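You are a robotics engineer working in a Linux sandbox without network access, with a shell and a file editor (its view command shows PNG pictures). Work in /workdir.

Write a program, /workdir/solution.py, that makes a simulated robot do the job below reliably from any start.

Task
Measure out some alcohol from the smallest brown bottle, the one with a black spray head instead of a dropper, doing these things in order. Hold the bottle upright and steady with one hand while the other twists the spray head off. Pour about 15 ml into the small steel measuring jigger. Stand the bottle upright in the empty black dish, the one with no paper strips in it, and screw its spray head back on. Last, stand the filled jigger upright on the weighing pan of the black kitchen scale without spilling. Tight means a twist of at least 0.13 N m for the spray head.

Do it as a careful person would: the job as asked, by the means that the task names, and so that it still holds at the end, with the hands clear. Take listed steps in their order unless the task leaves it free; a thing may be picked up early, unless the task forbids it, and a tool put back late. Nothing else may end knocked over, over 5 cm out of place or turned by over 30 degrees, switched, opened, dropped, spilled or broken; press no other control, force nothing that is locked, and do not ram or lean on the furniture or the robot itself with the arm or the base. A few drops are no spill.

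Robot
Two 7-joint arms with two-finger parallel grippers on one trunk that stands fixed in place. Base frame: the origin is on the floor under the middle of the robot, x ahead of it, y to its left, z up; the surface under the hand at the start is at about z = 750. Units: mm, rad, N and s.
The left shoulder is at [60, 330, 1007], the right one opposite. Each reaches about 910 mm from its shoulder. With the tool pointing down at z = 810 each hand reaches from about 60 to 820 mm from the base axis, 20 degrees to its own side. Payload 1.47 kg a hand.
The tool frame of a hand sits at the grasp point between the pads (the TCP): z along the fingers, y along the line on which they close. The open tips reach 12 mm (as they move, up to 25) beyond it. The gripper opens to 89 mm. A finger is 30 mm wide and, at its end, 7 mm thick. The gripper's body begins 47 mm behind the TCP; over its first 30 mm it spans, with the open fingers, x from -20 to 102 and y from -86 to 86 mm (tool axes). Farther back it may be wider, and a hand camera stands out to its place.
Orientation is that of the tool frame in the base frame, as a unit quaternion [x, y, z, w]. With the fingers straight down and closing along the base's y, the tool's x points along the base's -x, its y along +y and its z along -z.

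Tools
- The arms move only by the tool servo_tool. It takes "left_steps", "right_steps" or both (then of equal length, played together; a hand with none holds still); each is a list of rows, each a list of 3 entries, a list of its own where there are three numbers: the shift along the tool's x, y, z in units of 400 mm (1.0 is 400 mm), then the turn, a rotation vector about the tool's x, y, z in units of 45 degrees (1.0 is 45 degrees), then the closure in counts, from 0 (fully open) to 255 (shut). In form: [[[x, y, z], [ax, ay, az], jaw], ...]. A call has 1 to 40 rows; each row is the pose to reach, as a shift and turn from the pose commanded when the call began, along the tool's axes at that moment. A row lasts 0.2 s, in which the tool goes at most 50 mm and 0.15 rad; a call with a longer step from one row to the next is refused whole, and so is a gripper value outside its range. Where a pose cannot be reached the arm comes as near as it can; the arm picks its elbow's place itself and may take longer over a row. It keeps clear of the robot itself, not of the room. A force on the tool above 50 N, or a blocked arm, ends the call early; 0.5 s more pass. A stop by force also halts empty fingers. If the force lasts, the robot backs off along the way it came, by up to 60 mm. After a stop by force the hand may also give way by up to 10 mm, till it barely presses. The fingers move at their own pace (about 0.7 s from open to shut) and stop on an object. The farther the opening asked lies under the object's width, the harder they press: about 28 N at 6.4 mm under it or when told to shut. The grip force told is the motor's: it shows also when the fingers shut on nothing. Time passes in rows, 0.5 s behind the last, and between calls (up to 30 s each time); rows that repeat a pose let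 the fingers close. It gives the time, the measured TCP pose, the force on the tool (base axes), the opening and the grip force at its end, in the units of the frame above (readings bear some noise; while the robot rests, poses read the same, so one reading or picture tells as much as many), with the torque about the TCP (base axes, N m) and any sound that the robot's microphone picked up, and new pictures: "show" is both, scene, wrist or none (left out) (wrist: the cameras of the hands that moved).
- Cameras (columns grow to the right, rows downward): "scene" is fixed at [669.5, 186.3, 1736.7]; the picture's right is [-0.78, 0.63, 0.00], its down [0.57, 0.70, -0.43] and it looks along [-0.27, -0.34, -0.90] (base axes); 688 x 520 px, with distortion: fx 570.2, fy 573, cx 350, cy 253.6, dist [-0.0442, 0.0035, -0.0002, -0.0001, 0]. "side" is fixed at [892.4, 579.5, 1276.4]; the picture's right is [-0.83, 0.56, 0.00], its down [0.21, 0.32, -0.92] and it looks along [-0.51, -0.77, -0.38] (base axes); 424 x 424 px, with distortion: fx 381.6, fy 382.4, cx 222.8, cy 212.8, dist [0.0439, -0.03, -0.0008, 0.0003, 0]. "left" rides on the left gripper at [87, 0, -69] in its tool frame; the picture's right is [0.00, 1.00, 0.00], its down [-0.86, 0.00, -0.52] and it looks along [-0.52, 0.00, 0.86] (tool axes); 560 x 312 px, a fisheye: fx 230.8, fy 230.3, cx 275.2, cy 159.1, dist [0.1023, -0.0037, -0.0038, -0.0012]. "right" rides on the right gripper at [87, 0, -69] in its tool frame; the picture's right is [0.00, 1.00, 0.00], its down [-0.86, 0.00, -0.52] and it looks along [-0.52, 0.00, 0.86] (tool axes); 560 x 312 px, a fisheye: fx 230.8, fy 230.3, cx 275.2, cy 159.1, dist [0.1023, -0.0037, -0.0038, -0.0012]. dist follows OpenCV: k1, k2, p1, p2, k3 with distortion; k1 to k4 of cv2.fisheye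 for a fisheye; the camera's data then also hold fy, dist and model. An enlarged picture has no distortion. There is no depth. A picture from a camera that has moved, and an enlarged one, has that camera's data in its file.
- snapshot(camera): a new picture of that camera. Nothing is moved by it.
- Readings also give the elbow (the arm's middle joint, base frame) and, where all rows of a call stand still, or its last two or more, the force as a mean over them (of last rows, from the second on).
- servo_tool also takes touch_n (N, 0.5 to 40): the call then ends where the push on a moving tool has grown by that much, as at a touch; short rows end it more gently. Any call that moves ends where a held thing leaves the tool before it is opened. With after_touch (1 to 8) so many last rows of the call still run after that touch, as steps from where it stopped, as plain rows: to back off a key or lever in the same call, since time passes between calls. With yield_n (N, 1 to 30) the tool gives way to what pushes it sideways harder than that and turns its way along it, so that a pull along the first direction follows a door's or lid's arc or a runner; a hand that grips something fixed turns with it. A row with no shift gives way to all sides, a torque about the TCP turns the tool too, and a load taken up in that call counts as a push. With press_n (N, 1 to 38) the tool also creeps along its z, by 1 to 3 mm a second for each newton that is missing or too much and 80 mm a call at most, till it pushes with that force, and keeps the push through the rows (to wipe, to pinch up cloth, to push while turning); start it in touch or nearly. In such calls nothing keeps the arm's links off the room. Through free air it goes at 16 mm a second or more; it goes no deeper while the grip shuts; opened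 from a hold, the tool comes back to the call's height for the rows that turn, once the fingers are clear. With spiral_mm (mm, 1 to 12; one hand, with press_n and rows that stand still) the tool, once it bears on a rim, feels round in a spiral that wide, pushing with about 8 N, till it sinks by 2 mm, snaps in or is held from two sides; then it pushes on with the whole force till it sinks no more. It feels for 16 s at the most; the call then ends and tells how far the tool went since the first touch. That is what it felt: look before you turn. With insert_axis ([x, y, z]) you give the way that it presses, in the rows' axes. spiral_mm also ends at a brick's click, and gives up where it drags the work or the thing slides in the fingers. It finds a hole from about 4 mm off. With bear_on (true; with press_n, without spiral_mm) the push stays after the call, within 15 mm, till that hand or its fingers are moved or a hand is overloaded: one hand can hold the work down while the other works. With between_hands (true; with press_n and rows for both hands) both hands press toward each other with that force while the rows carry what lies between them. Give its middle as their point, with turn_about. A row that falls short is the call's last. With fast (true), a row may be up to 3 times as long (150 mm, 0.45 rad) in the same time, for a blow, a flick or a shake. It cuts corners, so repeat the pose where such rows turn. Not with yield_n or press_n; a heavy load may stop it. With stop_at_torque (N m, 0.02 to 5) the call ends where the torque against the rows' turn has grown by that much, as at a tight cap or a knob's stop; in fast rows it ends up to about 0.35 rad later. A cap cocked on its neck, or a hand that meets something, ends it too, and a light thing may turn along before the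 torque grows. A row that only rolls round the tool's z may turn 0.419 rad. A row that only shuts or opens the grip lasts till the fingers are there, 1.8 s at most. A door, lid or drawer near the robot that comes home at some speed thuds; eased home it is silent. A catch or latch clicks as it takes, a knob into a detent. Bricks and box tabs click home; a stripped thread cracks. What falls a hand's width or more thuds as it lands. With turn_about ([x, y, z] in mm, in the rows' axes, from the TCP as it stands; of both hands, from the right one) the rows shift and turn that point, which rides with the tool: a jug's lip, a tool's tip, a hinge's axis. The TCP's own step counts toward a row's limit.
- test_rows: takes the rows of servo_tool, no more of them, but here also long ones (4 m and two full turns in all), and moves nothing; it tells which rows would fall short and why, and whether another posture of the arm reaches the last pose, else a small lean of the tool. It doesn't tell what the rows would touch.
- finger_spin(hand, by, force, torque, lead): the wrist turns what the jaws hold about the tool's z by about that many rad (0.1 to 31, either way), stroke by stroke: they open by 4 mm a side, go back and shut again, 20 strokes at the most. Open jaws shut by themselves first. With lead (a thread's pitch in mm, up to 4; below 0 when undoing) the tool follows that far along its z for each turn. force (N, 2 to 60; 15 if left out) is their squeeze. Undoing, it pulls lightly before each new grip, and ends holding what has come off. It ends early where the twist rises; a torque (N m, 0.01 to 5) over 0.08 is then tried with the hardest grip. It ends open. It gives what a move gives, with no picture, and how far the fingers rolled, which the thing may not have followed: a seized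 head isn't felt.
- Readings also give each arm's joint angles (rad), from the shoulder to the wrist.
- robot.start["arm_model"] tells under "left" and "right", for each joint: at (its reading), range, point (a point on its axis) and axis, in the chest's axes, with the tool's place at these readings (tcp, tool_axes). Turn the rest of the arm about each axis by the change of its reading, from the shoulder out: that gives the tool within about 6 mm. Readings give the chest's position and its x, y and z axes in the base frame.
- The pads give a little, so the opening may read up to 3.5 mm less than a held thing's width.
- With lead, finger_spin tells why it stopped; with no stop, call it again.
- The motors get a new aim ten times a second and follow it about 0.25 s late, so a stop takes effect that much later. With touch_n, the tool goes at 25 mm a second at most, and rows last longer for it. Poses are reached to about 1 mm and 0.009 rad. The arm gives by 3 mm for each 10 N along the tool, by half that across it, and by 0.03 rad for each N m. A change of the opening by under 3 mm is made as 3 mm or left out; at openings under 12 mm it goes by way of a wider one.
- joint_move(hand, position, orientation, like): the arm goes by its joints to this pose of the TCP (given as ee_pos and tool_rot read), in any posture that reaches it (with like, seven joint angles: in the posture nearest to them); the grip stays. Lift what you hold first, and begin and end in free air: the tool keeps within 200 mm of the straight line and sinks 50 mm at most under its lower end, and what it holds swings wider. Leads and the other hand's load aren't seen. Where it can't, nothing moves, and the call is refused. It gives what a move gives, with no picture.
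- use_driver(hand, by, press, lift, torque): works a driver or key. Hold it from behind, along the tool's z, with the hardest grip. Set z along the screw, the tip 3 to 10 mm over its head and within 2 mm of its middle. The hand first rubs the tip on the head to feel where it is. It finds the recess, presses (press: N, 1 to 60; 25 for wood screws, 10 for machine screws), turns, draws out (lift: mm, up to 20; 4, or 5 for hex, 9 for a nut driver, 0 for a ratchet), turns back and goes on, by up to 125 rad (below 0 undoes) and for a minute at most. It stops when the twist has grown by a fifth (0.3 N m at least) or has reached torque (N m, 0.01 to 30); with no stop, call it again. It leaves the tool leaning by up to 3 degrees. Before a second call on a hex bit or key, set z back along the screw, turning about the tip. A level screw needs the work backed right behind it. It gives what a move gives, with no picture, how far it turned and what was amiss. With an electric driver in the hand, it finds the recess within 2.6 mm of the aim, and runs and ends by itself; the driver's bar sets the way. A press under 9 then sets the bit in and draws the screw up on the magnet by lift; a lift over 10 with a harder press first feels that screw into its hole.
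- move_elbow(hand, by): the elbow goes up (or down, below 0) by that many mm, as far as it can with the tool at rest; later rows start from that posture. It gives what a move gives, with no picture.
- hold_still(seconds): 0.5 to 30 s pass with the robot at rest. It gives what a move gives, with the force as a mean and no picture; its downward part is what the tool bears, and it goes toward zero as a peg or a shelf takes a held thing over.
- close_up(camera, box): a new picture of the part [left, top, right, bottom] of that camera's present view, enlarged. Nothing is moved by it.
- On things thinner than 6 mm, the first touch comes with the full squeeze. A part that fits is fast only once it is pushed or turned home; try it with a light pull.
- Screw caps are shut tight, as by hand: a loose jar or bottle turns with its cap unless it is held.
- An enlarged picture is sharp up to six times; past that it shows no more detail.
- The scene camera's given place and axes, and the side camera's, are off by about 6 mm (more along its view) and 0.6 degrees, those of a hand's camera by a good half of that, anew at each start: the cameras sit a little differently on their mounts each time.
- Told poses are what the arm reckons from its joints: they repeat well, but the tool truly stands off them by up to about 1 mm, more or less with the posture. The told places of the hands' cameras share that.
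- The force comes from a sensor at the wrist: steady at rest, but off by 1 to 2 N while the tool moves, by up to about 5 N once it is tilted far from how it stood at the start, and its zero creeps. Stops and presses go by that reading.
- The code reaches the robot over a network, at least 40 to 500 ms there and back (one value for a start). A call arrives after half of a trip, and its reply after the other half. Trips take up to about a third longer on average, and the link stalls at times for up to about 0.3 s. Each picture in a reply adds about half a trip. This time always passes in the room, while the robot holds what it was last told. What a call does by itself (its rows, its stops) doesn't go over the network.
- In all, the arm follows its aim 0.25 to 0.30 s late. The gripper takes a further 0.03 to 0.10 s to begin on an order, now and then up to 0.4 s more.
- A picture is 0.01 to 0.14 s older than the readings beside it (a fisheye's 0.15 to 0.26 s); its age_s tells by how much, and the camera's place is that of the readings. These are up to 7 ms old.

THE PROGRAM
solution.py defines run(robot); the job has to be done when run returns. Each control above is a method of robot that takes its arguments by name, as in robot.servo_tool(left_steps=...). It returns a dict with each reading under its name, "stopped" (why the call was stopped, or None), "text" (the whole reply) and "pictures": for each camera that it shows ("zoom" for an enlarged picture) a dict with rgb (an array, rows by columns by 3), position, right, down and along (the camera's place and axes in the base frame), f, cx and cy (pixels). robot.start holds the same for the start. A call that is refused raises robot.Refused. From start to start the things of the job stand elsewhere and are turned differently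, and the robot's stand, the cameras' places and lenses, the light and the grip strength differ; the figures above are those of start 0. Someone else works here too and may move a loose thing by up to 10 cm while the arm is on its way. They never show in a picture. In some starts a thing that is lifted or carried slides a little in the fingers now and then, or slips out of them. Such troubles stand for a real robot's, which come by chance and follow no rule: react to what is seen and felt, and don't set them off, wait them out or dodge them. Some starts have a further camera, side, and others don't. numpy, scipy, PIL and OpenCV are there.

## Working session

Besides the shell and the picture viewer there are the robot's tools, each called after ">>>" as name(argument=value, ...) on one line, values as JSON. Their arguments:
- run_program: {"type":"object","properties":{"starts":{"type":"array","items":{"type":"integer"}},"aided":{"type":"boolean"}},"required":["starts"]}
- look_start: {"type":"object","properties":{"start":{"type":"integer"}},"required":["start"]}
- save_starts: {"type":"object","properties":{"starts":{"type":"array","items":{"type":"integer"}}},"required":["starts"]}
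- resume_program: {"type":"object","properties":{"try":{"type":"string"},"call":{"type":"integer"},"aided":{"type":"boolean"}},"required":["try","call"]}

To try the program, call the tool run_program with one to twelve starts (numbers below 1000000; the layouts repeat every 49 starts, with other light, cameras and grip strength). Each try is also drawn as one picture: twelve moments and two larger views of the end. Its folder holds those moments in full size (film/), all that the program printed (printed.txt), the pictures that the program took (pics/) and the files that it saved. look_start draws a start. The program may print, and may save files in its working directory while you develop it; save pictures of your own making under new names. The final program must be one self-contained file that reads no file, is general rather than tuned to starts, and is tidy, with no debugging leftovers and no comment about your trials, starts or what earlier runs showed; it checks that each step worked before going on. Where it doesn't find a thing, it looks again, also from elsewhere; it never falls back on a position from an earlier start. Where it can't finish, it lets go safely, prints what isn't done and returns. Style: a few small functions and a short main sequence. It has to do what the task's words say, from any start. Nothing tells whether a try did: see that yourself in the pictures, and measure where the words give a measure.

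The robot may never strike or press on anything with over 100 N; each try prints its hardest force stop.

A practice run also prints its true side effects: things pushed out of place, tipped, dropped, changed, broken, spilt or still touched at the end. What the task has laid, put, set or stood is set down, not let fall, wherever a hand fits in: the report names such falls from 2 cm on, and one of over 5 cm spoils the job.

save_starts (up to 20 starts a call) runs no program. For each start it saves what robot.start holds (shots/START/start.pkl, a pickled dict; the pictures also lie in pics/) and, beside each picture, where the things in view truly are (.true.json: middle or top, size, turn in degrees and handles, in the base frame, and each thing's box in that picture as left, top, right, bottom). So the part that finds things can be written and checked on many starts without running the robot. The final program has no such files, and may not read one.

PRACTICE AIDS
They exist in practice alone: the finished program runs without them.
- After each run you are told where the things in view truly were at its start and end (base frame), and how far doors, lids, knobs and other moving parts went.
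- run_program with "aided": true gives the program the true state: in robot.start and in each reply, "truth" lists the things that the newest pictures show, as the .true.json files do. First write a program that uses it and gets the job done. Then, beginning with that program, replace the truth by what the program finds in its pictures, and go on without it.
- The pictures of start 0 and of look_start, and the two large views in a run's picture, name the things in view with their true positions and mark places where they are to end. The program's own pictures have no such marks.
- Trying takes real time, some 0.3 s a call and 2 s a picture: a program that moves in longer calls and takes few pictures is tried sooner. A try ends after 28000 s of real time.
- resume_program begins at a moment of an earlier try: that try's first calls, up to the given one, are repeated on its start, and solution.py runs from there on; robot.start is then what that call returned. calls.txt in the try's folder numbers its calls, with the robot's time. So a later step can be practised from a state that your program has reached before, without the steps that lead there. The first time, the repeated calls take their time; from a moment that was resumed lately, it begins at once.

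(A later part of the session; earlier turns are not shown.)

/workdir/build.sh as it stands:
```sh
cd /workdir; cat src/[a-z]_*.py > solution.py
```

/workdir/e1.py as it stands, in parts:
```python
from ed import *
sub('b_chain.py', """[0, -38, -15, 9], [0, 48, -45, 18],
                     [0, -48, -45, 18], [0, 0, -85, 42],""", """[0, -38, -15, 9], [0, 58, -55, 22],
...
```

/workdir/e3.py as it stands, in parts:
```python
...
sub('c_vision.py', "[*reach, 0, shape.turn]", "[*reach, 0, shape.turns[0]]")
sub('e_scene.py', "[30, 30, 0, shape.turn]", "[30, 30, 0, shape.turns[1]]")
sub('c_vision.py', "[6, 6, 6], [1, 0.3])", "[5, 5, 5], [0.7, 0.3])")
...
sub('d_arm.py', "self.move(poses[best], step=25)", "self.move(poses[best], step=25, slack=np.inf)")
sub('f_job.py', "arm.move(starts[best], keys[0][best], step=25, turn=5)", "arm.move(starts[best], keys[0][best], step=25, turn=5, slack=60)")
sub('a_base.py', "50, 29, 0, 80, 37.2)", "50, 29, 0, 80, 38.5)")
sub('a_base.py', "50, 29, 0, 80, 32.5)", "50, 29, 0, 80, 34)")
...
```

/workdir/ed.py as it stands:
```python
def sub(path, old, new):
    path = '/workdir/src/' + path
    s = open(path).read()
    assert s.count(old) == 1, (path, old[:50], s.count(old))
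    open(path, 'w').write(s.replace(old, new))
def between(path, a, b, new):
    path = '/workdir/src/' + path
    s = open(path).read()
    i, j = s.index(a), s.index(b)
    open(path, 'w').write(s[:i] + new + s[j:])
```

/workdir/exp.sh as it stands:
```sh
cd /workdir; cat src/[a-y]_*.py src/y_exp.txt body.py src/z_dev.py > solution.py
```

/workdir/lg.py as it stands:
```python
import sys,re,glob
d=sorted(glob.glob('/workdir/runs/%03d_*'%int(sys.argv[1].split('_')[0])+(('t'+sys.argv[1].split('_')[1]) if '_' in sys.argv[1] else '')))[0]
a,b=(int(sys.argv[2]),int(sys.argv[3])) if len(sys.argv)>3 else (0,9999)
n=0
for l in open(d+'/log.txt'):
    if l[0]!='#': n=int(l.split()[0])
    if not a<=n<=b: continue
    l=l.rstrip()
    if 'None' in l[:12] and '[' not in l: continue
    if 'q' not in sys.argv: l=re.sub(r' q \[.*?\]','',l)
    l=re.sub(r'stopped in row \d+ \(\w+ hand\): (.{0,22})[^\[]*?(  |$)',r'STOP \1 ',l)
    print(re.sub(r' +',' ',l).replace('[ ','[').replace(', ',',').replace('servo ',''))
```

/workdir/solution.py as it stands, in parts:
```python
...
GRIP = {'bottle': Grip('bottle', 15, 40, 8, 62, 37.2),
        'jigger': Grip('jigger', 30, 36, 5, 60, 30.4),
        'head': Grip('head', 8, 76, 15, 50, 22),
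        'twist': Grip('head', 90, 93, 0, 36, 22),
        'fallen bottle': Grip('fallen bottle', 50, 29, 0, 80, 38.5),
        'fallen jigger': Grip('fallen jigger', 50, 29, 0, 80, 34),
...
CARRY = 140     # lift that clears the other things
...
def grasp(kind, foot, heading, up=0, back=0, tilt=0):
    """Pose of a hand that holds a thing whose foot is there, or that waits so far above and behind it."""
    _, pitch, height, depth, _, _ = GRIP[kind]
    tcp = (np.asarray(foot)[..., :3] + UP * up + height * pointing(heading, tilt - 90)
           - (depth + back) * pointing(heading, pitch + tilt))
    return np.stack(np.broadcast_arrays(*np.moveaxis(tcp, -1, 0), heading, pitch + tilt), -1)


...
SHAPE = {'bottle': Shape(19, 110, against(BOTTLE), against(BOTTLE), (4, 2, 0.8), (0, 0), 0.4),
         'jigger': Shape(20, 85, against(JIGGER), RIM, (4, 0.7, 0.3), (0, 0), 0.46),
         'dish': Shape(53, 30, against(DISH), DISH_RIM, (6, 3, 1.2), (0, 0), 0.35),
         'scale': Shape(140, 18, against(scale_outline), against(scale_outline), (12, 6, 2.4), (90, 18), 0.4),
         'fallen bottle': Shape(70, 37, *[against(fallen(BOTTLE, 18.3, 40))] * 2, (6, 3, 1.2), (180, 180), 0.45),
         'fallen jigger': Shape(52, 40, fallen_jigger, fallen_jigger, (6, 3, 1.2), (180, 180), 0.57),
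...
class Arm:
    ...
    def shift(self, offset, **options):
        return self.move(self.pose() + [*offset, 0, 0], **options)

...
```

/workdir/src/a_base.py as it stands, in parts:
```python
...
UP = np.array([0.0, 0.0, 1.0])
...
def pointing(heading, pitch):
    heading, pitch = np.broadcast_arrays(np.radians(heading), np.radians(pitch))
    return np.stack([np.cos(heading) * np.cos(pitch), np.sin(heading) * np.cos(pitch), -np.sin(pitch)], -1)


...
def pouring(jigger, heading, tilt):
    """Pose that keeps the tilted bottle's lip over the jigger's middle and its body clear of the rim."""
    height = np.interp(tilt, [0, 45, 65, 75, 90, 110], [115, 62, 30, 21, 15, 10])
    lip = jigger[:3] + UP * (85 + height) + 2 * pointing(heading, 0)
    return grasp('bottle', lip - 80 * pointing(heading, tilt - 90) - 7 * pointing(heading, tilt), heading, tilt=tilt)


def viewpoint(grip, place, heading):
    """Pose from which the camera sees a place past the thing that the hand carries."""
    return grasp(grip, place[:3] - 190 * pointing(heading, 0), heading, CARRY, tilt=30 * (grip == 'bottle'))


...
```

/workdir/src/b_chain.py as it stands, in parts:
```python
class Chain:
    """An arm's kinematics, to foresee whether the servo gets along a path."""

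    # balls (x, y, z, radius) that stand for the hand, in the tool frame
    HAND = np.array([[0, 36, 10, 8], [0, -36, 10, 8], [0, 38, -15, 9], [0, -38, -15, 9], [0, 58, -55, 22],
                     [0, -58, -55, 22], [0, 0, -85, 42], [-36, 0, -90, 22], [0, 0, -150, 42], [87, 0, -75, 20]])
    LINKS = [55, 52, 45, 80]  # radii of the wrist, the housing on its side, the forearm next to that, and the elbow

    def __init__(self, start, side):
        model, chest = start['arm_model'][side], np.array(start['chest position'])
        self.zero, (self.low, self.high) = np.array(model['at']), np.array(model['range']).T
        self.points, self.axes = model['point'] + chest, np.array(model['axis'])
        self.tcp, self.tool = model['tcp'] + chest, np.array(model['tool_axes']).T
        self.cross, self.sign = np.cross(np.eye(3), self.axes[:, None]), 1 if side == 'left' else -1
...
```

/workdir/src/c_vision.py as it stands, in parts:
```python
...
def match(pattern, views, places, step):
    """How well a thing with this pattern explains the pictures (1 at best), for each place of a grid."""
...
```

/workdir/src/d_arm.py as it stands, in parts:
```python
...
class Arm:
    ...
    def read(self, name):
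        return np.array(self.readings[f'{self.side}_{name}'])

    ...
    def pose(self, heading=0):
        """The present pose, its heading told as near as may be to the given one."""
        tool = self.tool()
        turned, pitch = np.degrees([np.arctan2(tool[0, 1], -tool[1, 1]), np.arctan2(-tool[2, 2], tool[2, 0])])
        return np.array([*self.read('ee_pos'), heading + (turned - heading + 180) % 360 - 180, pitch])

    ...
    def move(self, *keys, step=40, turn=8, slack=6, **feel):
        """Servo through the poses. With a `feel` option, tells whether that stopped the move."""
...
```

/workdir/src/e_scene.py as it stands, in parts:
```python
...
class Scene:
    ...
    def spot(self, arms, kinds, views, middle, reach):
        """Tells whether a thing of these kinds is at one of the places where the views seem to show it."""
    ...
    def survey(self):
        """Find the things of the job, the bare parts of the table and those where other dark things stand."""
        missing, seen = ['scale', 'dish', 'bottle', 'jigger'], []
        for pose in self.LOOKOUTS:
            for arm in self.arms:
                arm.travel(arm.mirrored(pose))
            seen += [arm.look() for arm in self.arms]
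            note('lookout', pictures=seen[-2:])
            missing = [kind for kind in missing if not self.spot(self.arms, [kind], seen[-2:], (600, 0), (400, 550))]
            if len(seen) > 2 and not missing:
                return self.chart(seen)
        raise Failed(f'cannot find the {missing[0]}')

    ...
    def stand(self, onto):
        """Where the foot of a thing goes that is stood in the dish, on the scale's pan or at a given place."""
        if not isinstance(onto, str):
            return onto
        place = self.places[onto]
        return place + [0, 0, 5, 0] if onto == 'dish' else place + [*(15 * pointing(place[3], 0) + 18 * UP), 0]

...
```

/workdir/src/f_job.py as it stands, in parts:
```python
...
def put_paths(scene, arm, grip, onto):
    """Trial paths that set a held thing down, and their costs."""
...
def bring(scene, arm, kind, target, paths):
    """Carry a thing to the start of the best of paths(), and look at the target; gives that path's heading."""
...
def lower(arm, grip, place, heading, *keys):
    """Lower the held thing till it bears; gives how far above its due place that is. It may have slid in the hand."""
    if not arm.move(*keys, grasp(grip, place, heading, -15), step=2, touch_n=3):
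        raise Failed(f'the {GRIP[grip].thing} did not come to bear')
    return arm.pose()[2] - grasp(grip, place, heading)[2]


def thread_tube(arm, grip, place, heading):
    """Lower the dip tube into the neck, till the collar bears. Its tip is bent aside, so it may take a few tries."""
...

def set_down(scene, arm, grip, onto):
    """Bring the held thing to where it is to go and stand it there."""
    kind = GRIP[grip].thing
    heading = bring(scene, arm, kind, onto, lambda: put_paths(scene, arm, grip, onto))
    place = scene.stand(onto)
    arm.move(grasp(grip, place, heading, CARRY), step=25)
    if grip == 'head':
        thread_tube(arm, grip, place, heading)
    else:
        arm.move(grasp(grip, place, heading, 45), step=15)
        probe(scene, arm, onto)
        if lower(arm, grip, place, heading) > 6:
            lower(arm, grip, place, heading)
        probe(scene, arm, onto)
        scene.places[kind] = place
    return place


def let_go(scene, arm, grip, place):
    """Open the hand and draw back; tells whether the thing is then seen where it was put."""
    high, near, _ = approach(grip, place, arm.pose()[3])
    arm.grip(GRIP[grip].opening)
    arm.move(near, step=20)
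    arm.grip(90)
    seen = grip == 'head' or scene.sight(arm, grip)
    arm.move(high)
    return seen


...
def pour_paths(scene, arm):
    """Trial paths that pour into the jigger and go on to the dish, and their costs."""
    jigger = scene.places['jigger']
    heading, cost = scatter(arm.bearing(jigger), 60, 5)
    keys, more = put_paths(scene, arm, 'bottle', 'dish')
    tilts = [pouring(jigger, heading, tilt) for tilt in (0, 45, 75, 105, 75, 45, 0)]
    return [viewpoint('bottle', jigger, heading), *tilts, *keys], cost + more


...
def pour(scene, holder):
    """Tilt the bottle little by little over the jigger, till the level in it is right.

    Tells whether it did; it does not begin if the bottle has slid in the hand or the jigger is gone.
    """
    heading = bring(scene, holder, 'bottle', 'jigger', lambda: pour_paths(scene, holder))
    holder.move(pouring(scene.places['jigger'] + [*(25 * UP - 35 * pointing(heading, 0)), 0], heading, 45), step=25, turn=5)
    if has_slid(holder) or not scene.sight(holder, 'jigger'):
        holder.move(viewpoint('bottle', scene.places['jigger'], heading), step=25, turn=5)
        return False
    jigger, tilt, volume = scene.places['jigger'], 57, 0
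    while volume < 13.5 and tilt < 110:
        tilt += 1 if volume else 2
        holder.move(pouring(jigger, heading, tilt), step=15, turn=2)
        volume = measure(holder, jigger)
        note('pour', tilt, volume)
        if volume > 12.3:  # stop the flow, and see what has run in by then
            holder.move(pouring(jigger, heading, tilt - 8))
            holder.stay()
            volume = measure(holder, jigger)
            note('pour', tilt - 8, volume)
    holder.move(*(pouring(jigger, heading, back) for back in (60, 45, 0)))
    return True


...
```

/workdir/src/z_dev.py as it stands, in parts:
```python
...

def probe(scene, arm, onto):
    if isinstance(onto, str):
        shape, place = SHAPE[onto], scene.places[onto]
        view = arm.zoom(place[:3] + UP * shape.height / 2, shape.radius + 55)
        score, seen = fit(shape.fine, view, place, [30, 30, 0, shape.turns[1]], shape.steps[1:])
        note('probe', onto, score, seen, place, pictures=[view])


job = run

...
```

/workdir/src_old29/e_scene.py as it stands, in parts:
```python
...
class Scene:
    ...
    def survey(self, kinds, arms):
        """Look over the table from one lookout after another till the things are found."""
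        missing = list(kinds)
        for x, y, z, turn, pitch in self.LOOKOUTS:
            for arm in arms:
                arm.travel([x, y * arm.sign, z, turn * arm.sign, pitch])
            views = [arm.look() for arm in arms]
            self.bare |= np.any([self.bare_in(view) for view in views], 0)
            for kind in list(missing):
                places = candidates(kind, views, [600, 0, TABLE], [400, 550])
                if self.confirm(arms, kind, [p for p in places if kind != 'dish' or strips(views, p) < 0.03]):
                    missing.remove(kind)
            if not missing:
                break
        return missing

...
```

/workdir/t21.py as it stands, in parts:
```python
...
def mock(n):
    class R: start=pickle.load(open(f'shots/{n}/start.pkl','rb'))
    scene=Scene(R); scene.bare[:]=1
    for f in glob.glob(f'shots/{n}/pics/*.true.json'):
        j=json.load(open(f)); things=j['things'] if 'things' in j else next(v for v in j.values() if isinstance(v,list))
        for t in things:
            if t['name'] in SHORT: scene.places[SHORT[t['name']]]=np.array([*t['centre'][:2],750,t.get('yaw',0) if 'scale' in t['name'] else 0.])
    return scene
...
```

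```bash
cd /workdir && cp -r src src_old54 && cat > e55.py <<'EOF'
from ed import *
sub('b_chain.py', """[0, -58, -55, 22], [0, 0, -85, 42], [-36, 0, -90, 22], [0, 0, -150, 42], [87, 0, -75, 20]])""",
 """[0, -58, -55, 22], [0, 0, -85, 42], [-36, 0, -90, 22], [0, 0, -150, 42], [0, 0, -235, 50],
                     [87, 0, -75, 20]])""")
sub('a_base.py', '''def viewpoint(grip, place, heading):''', '''def poised(jigger, heading):
    """Pose just short of pouring, from which the camera sees the bottle's neck and the jigger."""
    return pouring(jigger[:3] + 25 * UP - 35 * pointing(heading, 0), heading, 45)


def viewpoint(grip, place, heading):''')
sub('a_base.py', "lip = jigger[:3] + UP", "lip = jigger[..., :3] + UP")
sub('f_job.py', """    tilts = [pouring(jigger, heading, tilt) for tilt in (0, 45, 75, 105, 75, 45, 0)]
    return [viewpoint('bottle', jigger, heading), *tilts, *keys], cost + more""",
"""    tilts = [pouring(jigger, heading, tilt) for tilt in (60, 75, 100, 60, 45, 0)]
    return [viewpoint('bottle', jigger, heading), poised(jigger, heading), *tilts, *keys], cost + more""")
sub('f_job.py', """holder.move(pouring(scene.places['jigger'] + [*(25 * UP - 35 * pointing(heading, 0)), 0], heading, 45), step=25, turn=5)""",
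 """holder.move(poised(scene.places['jigger'], heading), step=25, turn=5)""")
sub('f_job.py', """        probe(scene, arm, onto)
        if lower(arm, grip, place, heading) > 6:
            lower(arm, grip, place, heading)
        probe(scene, arm, onto)
""", """        if lower(arm, grip, place, heading) > 6:
            lower(arm, grip, place, heading)
""")
between('z_dev.py', 'def probe(', 'job = run', '')
EOF
python e55.py; cat t21.py t25.py t29.py; ls runs | tail -30
```

```text
from pv import *
import json,time
import pv
SHORT = {'spray bottle': 'bottle', 'jigger': 'jigger', 'empty dish': 'dish', 'kitchen scale': 'scale'}
def mock(n):
    class R: start=pickle.load(open(f'shots/{n}/start.pkl','rb'))
    scene=Scene(R); scene.bare[:]=1
    for f in glob.glob(f'shots/{n}/pics/*.true.json'):
        j=json.load(open(f)); things=j['things'] if 'things' in j else next(v for v in j.values() if isinstance(v,list))
        for t in things:
            if t['name'] in SHORT: scene.places[SHORT[t['name']]]=np.array([*t['centre'][:2],750,t.get('yaw',0) if 'scale' in t['name'] else 0.])
    return scene
if __name__=='__main__':
  new=Chain.HAND.copy(); old=new.copy(); old[4]=[0,48,-45,18]; old[5]=[0,-48,-45,18]
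  for n in range(19,40):
    scene=mock(n); out=[]
    if len(scene.places)<4: print(n,scene.places.keys()); continue
    for H in (old,new):
        Chain.HAND=H
        c=plan_grasp(scene,'jigger',scene.places['jigger'],scene.arms,lambda arm: put_paths(scene,arm,'jigger',np.array([500,-50,750,0.])))
        out.append('%.2f %s %.0f'%(c[0],c[1].side,c[2]))
    print(n,{k:v[:2] for k,v in scene.places.items()},out,flush=True)
from t21 import *
import re
def cases(runs):
  for r in runs:
    for d in sorted(glob.glob('/workdir/runs/%03d_*'%r),key=lambda d:int(d.split('start')[1])):
        last={}; 
        for l in open(d+'/log.txt'):
            m=re.match(r'\d+ [\d.]+ ([lr]) (\w+) \[(.*?)\] F.* w ([\d.]+) q \[(.*?)\]',l)
            if m: last[m[1]]=(np.array(m[3].split(),float),np.array(m[5].split(),float),float(m[4])); who=m[1]
            if l.startswith('# neck'):
                yield d.split('/')[-1],who,last,np.array(re.search(r'\[(.*?)\]',l)[1].split(),float); break
def put(arm,pose,q):
    q=arm.chain.solve(pose[None],q[None],10)[0]
    arm.readings.update({arm.side+'_joint angles':q,arm.side+'_ee_pos':pose[:3],arm.side+'_tool_rot':Rotation.from_matrix(frame(pose)).as_quat()})
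if __name__=='__main__':
  for name,who,last,place in cases([42,44,45,46]):
    s=mock(int(name.split('start')[1])%49); H,T=s.arms if who=='l' else s.arms[::-1]
    put(H,*last[who][:2]); put(T,*last[T.side[0]][:2])
    h=H.pose()[3]; out=[]
    for dh in (0,-20,20):
        keys=np.repeat(np.array(twist_path(place,h+dh))[:,None],2,1)
        starts=np.array([T.pose(h+dh+w) for w in (-180,180)])
        c,b,_=T.plan([starts,*keys],free=False); out.append('%.2f'%c)
        if dh==0:
            keys=np.repeat(np.array(twist_path(place,h))[:,None],300,1)
            c2,b,q=T.plan([np.tile(starts,(150,1)),*keys]); out.append('(free %.2f %s)'%(c2,q if c>1 else ''))
    hm=H.chain.margins(H.pose()[None],H.read('joint angles')[None],s.obstacles('bottle'))[0]
    print(name,who,place[:2],'h %.0f rel %.0f'%(h,(h-T.bearing(place)+180)%360-180),*out,'holder',hm[3:].round(1).clip(-9,1),flush=True)
import glob,re,numpy as np,collections
S=collections.defaultdict(list)
for d in sorted(glob.glob('/workdir/runs/04[2456]_*')+glob.glob('/workdir/runs/05[4-9]_*')):
    look=0
    for l in open(d+'/log.txt'):
        if l.startswith('# plan'): break
        if ' r joint' in l: look+=1
        m=re.match(r'# fine (\w+) ([-\d.]+) \[(.*?)\] \| true \[(.*?)\]',l)
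        if m:
            p=np.array(m[3].split(),float); t=np.array(m[4].split(','),float)
            S[m[1],bool(np.hypot(*(p[:2]-t[:2]))<20),look].append(float(m[2]))
for k in sorted(S): print(k,len(S[k]),sorted(S[k]))
046_start24
046_start30
046_start31
046_start32
046_start33
046_start34
046_start35
046_start36
046_start37
046_start38
046_start39
047_start39
048_start39
049_start33
050_start38
051_start39
052_start33
053_start38
054_start49
054_start50
054_start51
054_start52
054_start53
054_start55
054_start61
054_start68
054_start82
054_start85
054_start87
054_start88
```

```bash
cd /workdir && python t29.py; python lg.py 54_52 0 24 | cut -c1-220
```

```text
('bottle', False, 1) 104 [0.0, 0.0, 0.0, 0.0, 0.0, 0.01, 0.01, 0.01, 0.01, 0.01, 0.01, 0.01, 0.01, 0.01, 0.01, 0.01, 0.01, 0.01, 0.01, 0.01, 0.01, 0.02, 0.02, 0.02, 0.02, 0.02, 0.02, 0.07, 0.1, 0.12, 0.15, 0.15, 0.16, 0.16, 0.17, 0.18, 0.18, 0.18, 0.19, 0.19, 0.2, 0.2, 0.2, 0.21, 0.21, 0.22, 0.22, 0.22, 0.22, 0.22, 0.23, 0.23, 0.23, 0.23, 0.24, 0.24, 0.24, 0.24, 0.24, 0.25, 0.25, 0.25, 0.25, 0.25, 0.26, 0.26, 0.26, 0.26, 0.26, 0.26, 0.26, 0.26, 0.26, 0.26, 0.26, 0.27, 0.27, 0.27, 0.27, 0.27, 0.27, 0.27, 0.27, 0.27, 0.27, 0.28, 0.28, 0.28, 0.28, 0.28, 0.28, 0.28, 0.28, 0.28, 0.29, 0.29, 0.29, 0.3, 0.3, 0.3, 0.31, 0.31, 0.33, 0.45]
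('bottle', True, 2) 52 [0.62, 0.62, 0.63, 0.63, 0.63, 0.64, 0.65, 0.65, 0.65, 0.66, 0.66, 0.66, 0.66, 0.66, 0.66, 0.67, 0.67, 0.67, 0.67, 0.67, 0.68, 0.68, 0.68, 0.68, 0.68, 0.69, 0.69, 0.7, 0.7, 0.7, 0.71, 0.72, 0.72, 0.72, 0.72, 0.72, 0.72, 0.73, 0.74, 0.74, 0.75, 0.76, 0.77, 0.77, 0.78, 0.78, 0.78, 0.79, 0.79, 0.79, 0.79, 0.82]
('dish', False, 1) 1 [0.13]
('dish', False, 2) 2 [0.18, 0.26]
('dish', False, 3) 4 [0.16, 0.2, 0.21, 0.21]
('dish', True, 1) 53 [0.4, 0.42, 0.42, 0.44, 0.45, 0.46, 0.46, 0.48, 0.49, 0.59, 0.6, 0.66, 0.72, 0.73, 0.81, 0.82, 0.82, 0.83, 0.83, 0.83, 0.83, 0.83, 0.83, 0.83, 0.83, 0.83, 0.83, 0.83, 0.84, 0.85, 0.85, 0.86, 0.86, 0.86, 0.86, 0.87, 0.87, 0.87, 0.88, 0.88, 0.88, 0.88, 0.88, 0.88, 0.89, 0.89, 0.89, 0.89, 0.89, 0.89, 0.9, 0.9, 0.9]
('dish', True, 4) 1 [0.57]
('jigger', False, 1) 51 [0.0, 0.0, 0.0, 0.0, 0.0, 0.0, 0.0, 0.0, 0.0, 0.0, 0.0, 0.0, 0.0, 0.0, 0.0, 0.0, 0.0, 0.01, 0.01, 0.01, 0.01, 0.01, 0.02, 0.03, 0.04, 0.13, 0.14, 0.16, 0.17, 0.18, 0.18, 0.2, 0.2, 0.24, 0.25, 0.26, 0.26, 0.26, 0.27, 0.27, 0.28, 0.29, 0.3, 0.31, 0.31, 0.32, 0.33, 0.33, 0.34, 0.36, 0.37]
('jigger', True, 2) 53 [0.65, 0.66, 0.74, 0.74, 0.75, 0.75, 0.75, 0.76, 0.77, 0.77, 0.77, 0.78, 0.8, 0.8, 0.81, 0.81, 0.81, 0.83, 0.84, 0.84, 0.84, 0.84, 0.85, 0.85, 0.85, 0.86, 0.86, 0.86, 0.86, 0.86, 0.86, 0.86, 0.87, 0.87, 0.87, 0.87, 0.88, 0.88, 0.89, 0.89, 0.9, 0.9, 0.91, 0.91, 0.92, 0.92, 0.92, 0.92, 0.93, 0.93, 0.94, 0.94, 0.95]
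('scale', True, 1) 53 [0.46, 0.47, 0.48, 0.48, 0.48, 0.48, 0.48, 0.48, 0.48, 0.49, 0.49, 0.5, 0.5, 0.5, 0.5, 0.5, 0.5, 0.5, 0.51, 0.51, 0.51, 0.51, 0.51, 0.52, 0.52, 0.53, 0.53, 0.53, 0.53, 0.54, 0.54, 0.54, 0.55, 0.55, 0.55, 0.55, 0.55, 0.56, 0.56, 0.57, 0.57, 0.58, 0.58, 0.58, 0.59, 0.59, 0.6, 0.61, 0.62, 0.62, 0.62, 0.62, 0.64]
1 4.6 l joint [450.2 189.5 1099.6 0.1 75.2] F [-0.4 0. 0. ] Tz 0.0 w 88.9
2 9.0 r joint [450.2 -190.1 1099.9 0.1 74.9] F [-0.3 -0.8 -0.3] Tz 0.04 w 88.9
# rough scale (0.59 [420. 180. 0.]) (0.32 [828. -384. 12.]) (0.31 [216. -432. -48.]) (0.30 [228. -348. 60.]) | true [420,180,750,0,-90] v2
# fine scale 0.52 [420. 177.6 750. 0. ] | true [420,180,750,0,-90] v3
# rough dish (0.76 [396. -210. 0.]) (0.34 [756. -360. 0.]) (0.33 [480. 210. 0.]) (0.31 [474. 132. 0.]) (0.31 [360. 210. 0.]) (0.27 [714. 546. 0.]) | true [390,-209,750,0,-6] v4
# fine dish 0.83 [388.8 -208.8 750. 0. ] | true [390,-209,750,0,-6] v5
# rough bottle (0.31 [528. 180. 0.]) | true [775,-94,750,0,-50] v6
# fine bottle 0.45 [523.2 178.4 750. 0. ] | true [775,-94,750,0,-50] v7
# rough jigger | true [851,-11,750,0,-1] v8
8 18.1 l joint [539.9 189.8 1029.5 -0.1 34.8] F [-0.1 0.5 0.6] Tz -0.06 w 88.9
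9 20.6 r joint [540.2 -189.5 1029.8 -0. 34.8] F [-0.4 -0.2 -0.2] Tz 0.02 w 88.9
# rough jigger (0.71 [852. -8. 0.]) (0.51 [776. -96. 0.]) (0.49 [876. -264. 0.]) (0.48 [896. 312. 0.]) (0.42 [428. -172. 0.]) (0.41 [844. 68. 0.]) | true [851,-11,750,0,-1] v10
# fine jigger 0.86 [848.9 -9.1 750. 0. ] | true [851,-11,750,0,-1] v11
# plan jigger [848.9 -9.1 750. 0. ] ((0.18 left -6.45) (0.22 right 16.99)) | true [851,-11,750,0,-1]
13 27.2 r joint [400.1 -520.1 1099.6 40.1 64.8] F [-0.3 -0.5 -0.5] Tz 0.02 w 88.9
14 29.5 l joint [792.8 -2.9 1009.2 -6.5 30.1] F [-0.3 0.4 0.2] Tz -0.05 w 88.9
# fine jigger 0.76 [851. -11.5 750. 0. ] | true [851,-11,750,0,-1] v12
16 31.8 l [767.3 0.2 862.8 -6.5 30.2] F [0. 0.2 0.4] Tz -0.04 w 88.9
# fine jigger 0.93 [850.3 -10.4 750. 0. ] | true [851,-11,750,0,-1] v13
18 34.0 l [767.3 0.2 862.9 -6.3 30.1] F [-0.2 0.2 0.4] Tz -0.02 w 59.8
19 36.2 l [846.2 -10.3 789.1 -6.6 29.9] F [-0.2 0.1 0.7] Tz -0.01 w 59.8
20 37.8 l [846.5 -10.2 789.1 -6.5 29.8] F [-0.3 0.2 0.4] Tz -0.04 w 30.4 jigger[851,-11,750,0,0]
21 42.4 l [846.3 -10.3 928. -6.6 29.8] F [-0.5 0.2 0. ] Tz -0.01 w 30.4 jigger[851,-11,889,0,0]
# bring jigger 0.07 [495.7 -50.1 928.5 1. 30. ] -6.62 | true [851,-11,889,0,0]
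22 47.2 l [495.9 -50.4 929.3 1.1 30.3] F [-0.1 0.3 -0.1] Tz -0.03 w 30.4 jigger[501,-50,890,1,7]
23 48.4 l [495.2 -50.5 928.3 0.9 29.6] F [-0.1 0.5 -0.4] Tz -0.07 w 30.4 jigger[500,-50,889,0,7]
24 50.8 l [495.6 -50.6 833.4 1.1 30.3] F [-0.2 0.6 -0.1] Tz -0.07 w 30.4 jigger[500,-50,794,1,7]
```

```bash
cd /workdir && ls runs/054_start49 | grep -v view | head -30; ls runs/054_start49/pics | head -12; cat shots/3/pics/*scene*.true.json | head -c 3500
```

```text
calls.txt
display.png
film
film.png
log.txt
pics
printed.txt
solution.py
000_left.json
000_left.png
000_right.json
000_right.png
000_scene.json
000_scene.png
000_side.json
000_side.png
004_left.json
004_left.png
005_right.json
005_right.png
{"time_s": 0.0, "things": [{"name": "spray bottle", "centre": [775.0, -94.0, 790.0], "size": [38.0, 38.0, 80.0], "yaw": -50.0, "tilt": 0, "foot_top_z": [750.0, 830.0], "box": [209, 385, 235, 410]}, {"name": "jigger", "centre": [851.0, -11.0, 793.0], "size": [40.0, 40.0, 85.0], "yaw": -1.0, "tilt": 0, "foot_top_z": [750.0, 835.0], "box": [213, 447, 246, 472]}, {"name": "empty dish", "centre": [390.0, -209.0, 765.0], "size": [103.0, 103.0, 30.0], "yaw": -6.0, "tilt": 0, "foot_top_z": [750.0, 780.0], "box": [270, 195, 319, 242]}, {"name": "kitchen scale pan", "top": [438.0, 180.0, 768.0], "size": [146.0, 140.0], "yaw": -90.0}, {"name": "kitchen scale tare button", "centre": [334.0, 125.0, 769.0], "handles": [[334.0, 125.0, 771.0]], "moves": "slides", "axis": [0.0, 0.0, -1.0], "now": -0.0, "shut_open": [0.0, 2.0], "box": [435, 275, 444, 283]}, {"name": "kitchen scale", "centre": [420.0, 180.0, 759.0], "size": [170.0, 220.0, 18.0], "yaw": -90.0, "tilt": 0, "foot_top_z": [750.0, 768.0], "box": [381, 266, 501, 394]}, {"name": "record card", "centre": [648.0, 164.0, 751.0], "size": [95.0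, 135.0, 0.0], "yaw": -88.0, "tilt": 1, "foot_top_z": [750.0, 751.0], "box": [333, 378, 412, 468]}]}
```

```bash
cd /workdir && cat > e55b.py <<'EOF'
from ed import *
sub('e_scene.py', """            missing = [kind for kind in missing if not self.spot(self.arms, [kind], seen[-2:], (600, 0), (400, 550))]
""", """            for kind in missing[:2 if pose[4] > 70 else 4]:  # the slender things cannot be told from above
                if self.spot(self.arms, [kind], seen[-2:], (600, 0), (400, 550)):
                    missing.remove(kind)
""")
EOF
cat > t31.py <<'EOF'
import glob,re,numpy as np
for d in sorted(glob.glob('/workdir/runs/0[3-9]*_*')):
    try: L=open(d+'/log.txt').read().splitlines()
    except: continue
    last={}; hand={}
    for l in L:
        if l[0]=='#': continue
        m=re.match(r'(\d+) [\d.]+ ([lr]) (\w+) \[(.*?)\]',l)
        if m: hand[m[2]]=np.array(m[4].split(),float)
        for k,v in re.findall(r' (bottle|jigger|dish|scale)\[(.*?)\]',l):
            p=np.array(v.split(','),float)
            if k in last and np.hypot(*(p[:2]-last[k][:2]))>8 and p[2]<775 and last[k][2]<775 and p[3]<10:
                print(d[-12:],l.split()[0],k,last[k],p)
            last[k]=p
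EOF
python t31.py | head -40
```

```text
s/036_start2 68 jigger [ 520.  -71.  749.   20. -127.] [ 501.  -57.  750.    0. -125.]
s/040_start2 156 bottle [ 251. -137.  755.    1. -156.] [ 259. -139.  755.    0. -155.]
/044_start13 61 jigger [510. -59. 750.   0. -99.] [527. -70. 750.   0. -90.]
/044_start19 220 bottle [ 252. -189.  755.    0. -128.] [ 242. -189.  755.    0. -133.]
/045_start26 202 jigger [387. 129. 767.   8. 109.] [387. 117. 768.   0. 116.]
/046_start37 28 jigger [499. -51. 749.   8. 170.] [489. -54. 750.   0. 163.]
/046_start38 207 jigger [510. -59. 750.   0.  43.] [517. -64. 750.   1.  42.]
```

```bash
cd /workdir && cat > t32.py <<'EOF'
import glob,re,numpy as np
for d in sorted(glob.glob('/workdir/runs/054_*')):
    L=open(d+'/log.txt').read().splitlines()
    for i,l in enumerate(L):
        if l.startswith('# probe'):
            print(d[-7:],L[i-2][:75],'|',l[:70])
EOF
python t32.py | grep -v "F.*xx" | awk 'NR%2==0' | cut -c1-200
```

```text
start49 143 241.0 l servo [ 419.9 -166.6  797.7  -12.1   15. ] F [0.7 0.  0.9] Tz - | # probe dish 0.63 [ 425.4 -165.6  750.     0. ] [ 426.6 -168.   750.  
start49 199 369.4 r servo [384.8  74.  806.4  97.6  30.3] F [ 2.1  1.1 -0.6] Tz 0.2 | # probe scale 0.29 [370.8  80.4 750.    0. ] [368.4  78.  750.    0. ]
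start50 139 245.0 l servo [ 469.6 -350.2  815.1  -92.6   12.7] F [ 0.1 -0.8 -0.1] T | # probe dish 0.30 [ 465.  -349.2  750.     0. ] [ 462.6 -347.4  750.  
start51 143 237.9 l servo [ 263.9 -131.6  798.1 -133.3   15.1] F [ 1.2 -0.5 -0.9] T | # probe dish 0.38 [ 261.  -135.6  750.     0. ] [ 258.6 -137.4  750.  
start51 199 367.0 r servo [388.1 120.5 807.7  98.3  29.9] F [0.  0.3 0.4] Tz -0.01  | # probe scale 0.34 [370.8 127.2 750.    0. ] [372.  124.8 750.    0. ]
start53 141 291.4 l servo [386.1 -11.1 798.2   4.6  15.2] F [-2.  -0.1  0.1] Tz 0.0 | # probe dish 0.65 [392.4  -8.4 750.    0. ] [393.6 -10.2 750.    0. ] 
start53 267 636.2 r servo [391.7 174.8 807.5 121.5  29.9] F [-0.3 -0.2  0.6] Tz -0. | # probe scale 0.43 [373.2 180.  750.    0. ] [374.4 177.6 750.    0. ]
start55 137 255.8 l servo [ 398.2 -187.7  796.8 -100.6   15.1] F [ 0.4 -0.1 -0.3] T | # probe dish 0.67 [ 396.  -193.2  750.     0. ] [ 396.6 -195.   750.  
start55 193 401.9 r servo [431.8 124.8 806.3  87.6  30. ] F [-0.9  0.4  2.2] Tz -0. | # probe scale 0.24 [416.4 128.4 750.   -1.2] [416.4 128.4 750.    0. ]
start61 143 257.0 l servo [ 278.9  -92.3  797.6 -136.1   14.9] F [0.1 0.5 0.1] Tz 0 | # probe dish 0.66 [273.  -95.4 750.    0. ] [273.  -97.2 750.    0. ] 
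start61 199 396.0 r servo [385.  172.7 806.   95.6  30. ] F [-0.4  0.2 -0.4] Tz -0. | # probe scale 0.29 [370.8 178.8 750.    1.2] [369.6 176.4 750.    0. ]
start68 143 272.7 l servo [ 255.3 -182.5  796.9 -129.1   14.8] F [-0.6 -0.5 -0.4] T | # probe dish 0.48 [ 252.6 -188.4  750.     0. ] [ 250.8 -188.4  750.  
start68 202 422.6 r servo [385.4 226.2 806.5  86.7  30.1] F [0.4 0.8 0.8] Tz 0.02 w | # probe scale 0.38 [370.8 229.2 750.    0. ] [370.8 230.4 750.    0. ]
start82 146 277.3 l servo [ 263.1 -133.7  797.4 -151.7   15. ] F [-0.3 -0.4  0.2] T | # probe dish 0.38 [ 256.2 -135.   750.     0. ] [ 256.2 -136.8  750.  
start82 203 420.4 r servo [382.6  75.  806.8  87.3  29.8] F [0.2 0.2 0.2] Tz 0.03 w | # probe scale 0.31 [367.2  76.8 750.    0. ] [368.4  79.2 750.    0. ]
start87 166 307.7 l servo [ 250.1 -107.8  797.9 -137.3   14.6] F [0.4 0.6 0.4] Tz 0 | # probe dish 0.44 [ 244.2 -110.4  750.     0. ] [ 244.2 -112.8  750.  
start87 223 441.8 r servo [387.5 124.9 806.5  95.6  30. ] F [ 0.2  0.  -0.5] Tz 0.0 | # probe scale 0.39 [369.6 128.4 750.    0. ] [372.  128.4 750.    0. ]
start88 140 232.7 l servo [ 304.1 -158.4  797.7   -6.5   15.2] F [-1.6  1.3  1.2] T | # probe dish 0.65 [ 310.8 -160.2  750.     0. ] [ 312. -159.  750.    
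start88 195 354.8 l servo [430.3 127.  806.   44.9  30. ] F [-1.1  2.1  1.3] Tz -0. | # probe scale 0.32 [416.4 130.8 750.   -1.2] [418.8 129.6 750.    0. ]
```

```bash
cd /workdir && cat > e55b.py <<'EOF'
from ed import *
sub('e_scene.py', """            missing = [kind for kind in missing if not self.spot(self.arms, [kind], seen[-2:], (600, 0), (400, 550))]
""", """            for kind in list(missing):
                plain = pose[4] < 70 or SHAPE[kind].height < 50  # a slender thing cannot be told from straight above
                if plain and self.spot(self.arms, [kind], seen[-2:], (600, 0), (400, 550)):
                    missing.remove(kind)
""")
sub('f_job.py', "grasp(grip, place, heading, -15), step=2", "grasp(grip, place, heading, -25), step=2")
between('f_job.py', 'def set_down(', 'def let_go(', '''def set_down(scene, arm, grip, onto, tries=2):
    """Bring the held thing to where it is to go and stand it there."""
    kind = GRIP[grip].thing
    heading = bring(scene, arm, kind, onto, lambda: put_paths(scene, arm, grip, onto))
    place = scene.stand(onto)
    arm.move(grasp(grip, place, heading, CARRY), step=25)
    if grip == 'head':
        thread_tube(arm, grip, place, heading)
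        return place
    arm.move(grasp(grip, place, heading, 45), step=15)
    up = lower(arm, grip, place, heading)
    if tries > 1 and isinstance(onto, str) and not -3 < up < 20:  # the target may have been moved meanwhile
        arm.shift(UP * (CARRY - up), step=8)
        return set_down(scene, arm, grip, onto, tries - 1)
    if up > 6:
        lower(arm, grip, place, heading)
    scene.places[kind] = place
    return place


''')
EOF
python e55b.py; sh build.sh; python -c "import ast;ast.parse(open('solution.py').read())"; python - <<'EOF'
import sys; sys.path.insert(0,'/workdir')
from t21 import *
s=mock(3); 
for a in s.arms:
    k,c=pour_paths(s,a); print([x.shape for x in k])
EOF
```

```text
[(2000, 5), (2000, 5), (2000, 5), (2000, 5), (2000, 5), (2000, 5), (2000, 5), (2000, 5), (2000, 5), (2000, 5), (2000, 5), (2000, 5), (2000, 5)]
[(2000, 5), (2000, 5), (2000, 5), (2000, 5), (2000, 5), (2000, 5), (2000, 5), (2000, 5), (2000, 5), (2000, 5), (2000, 5), (2000, 5), (2000, 5)]
```

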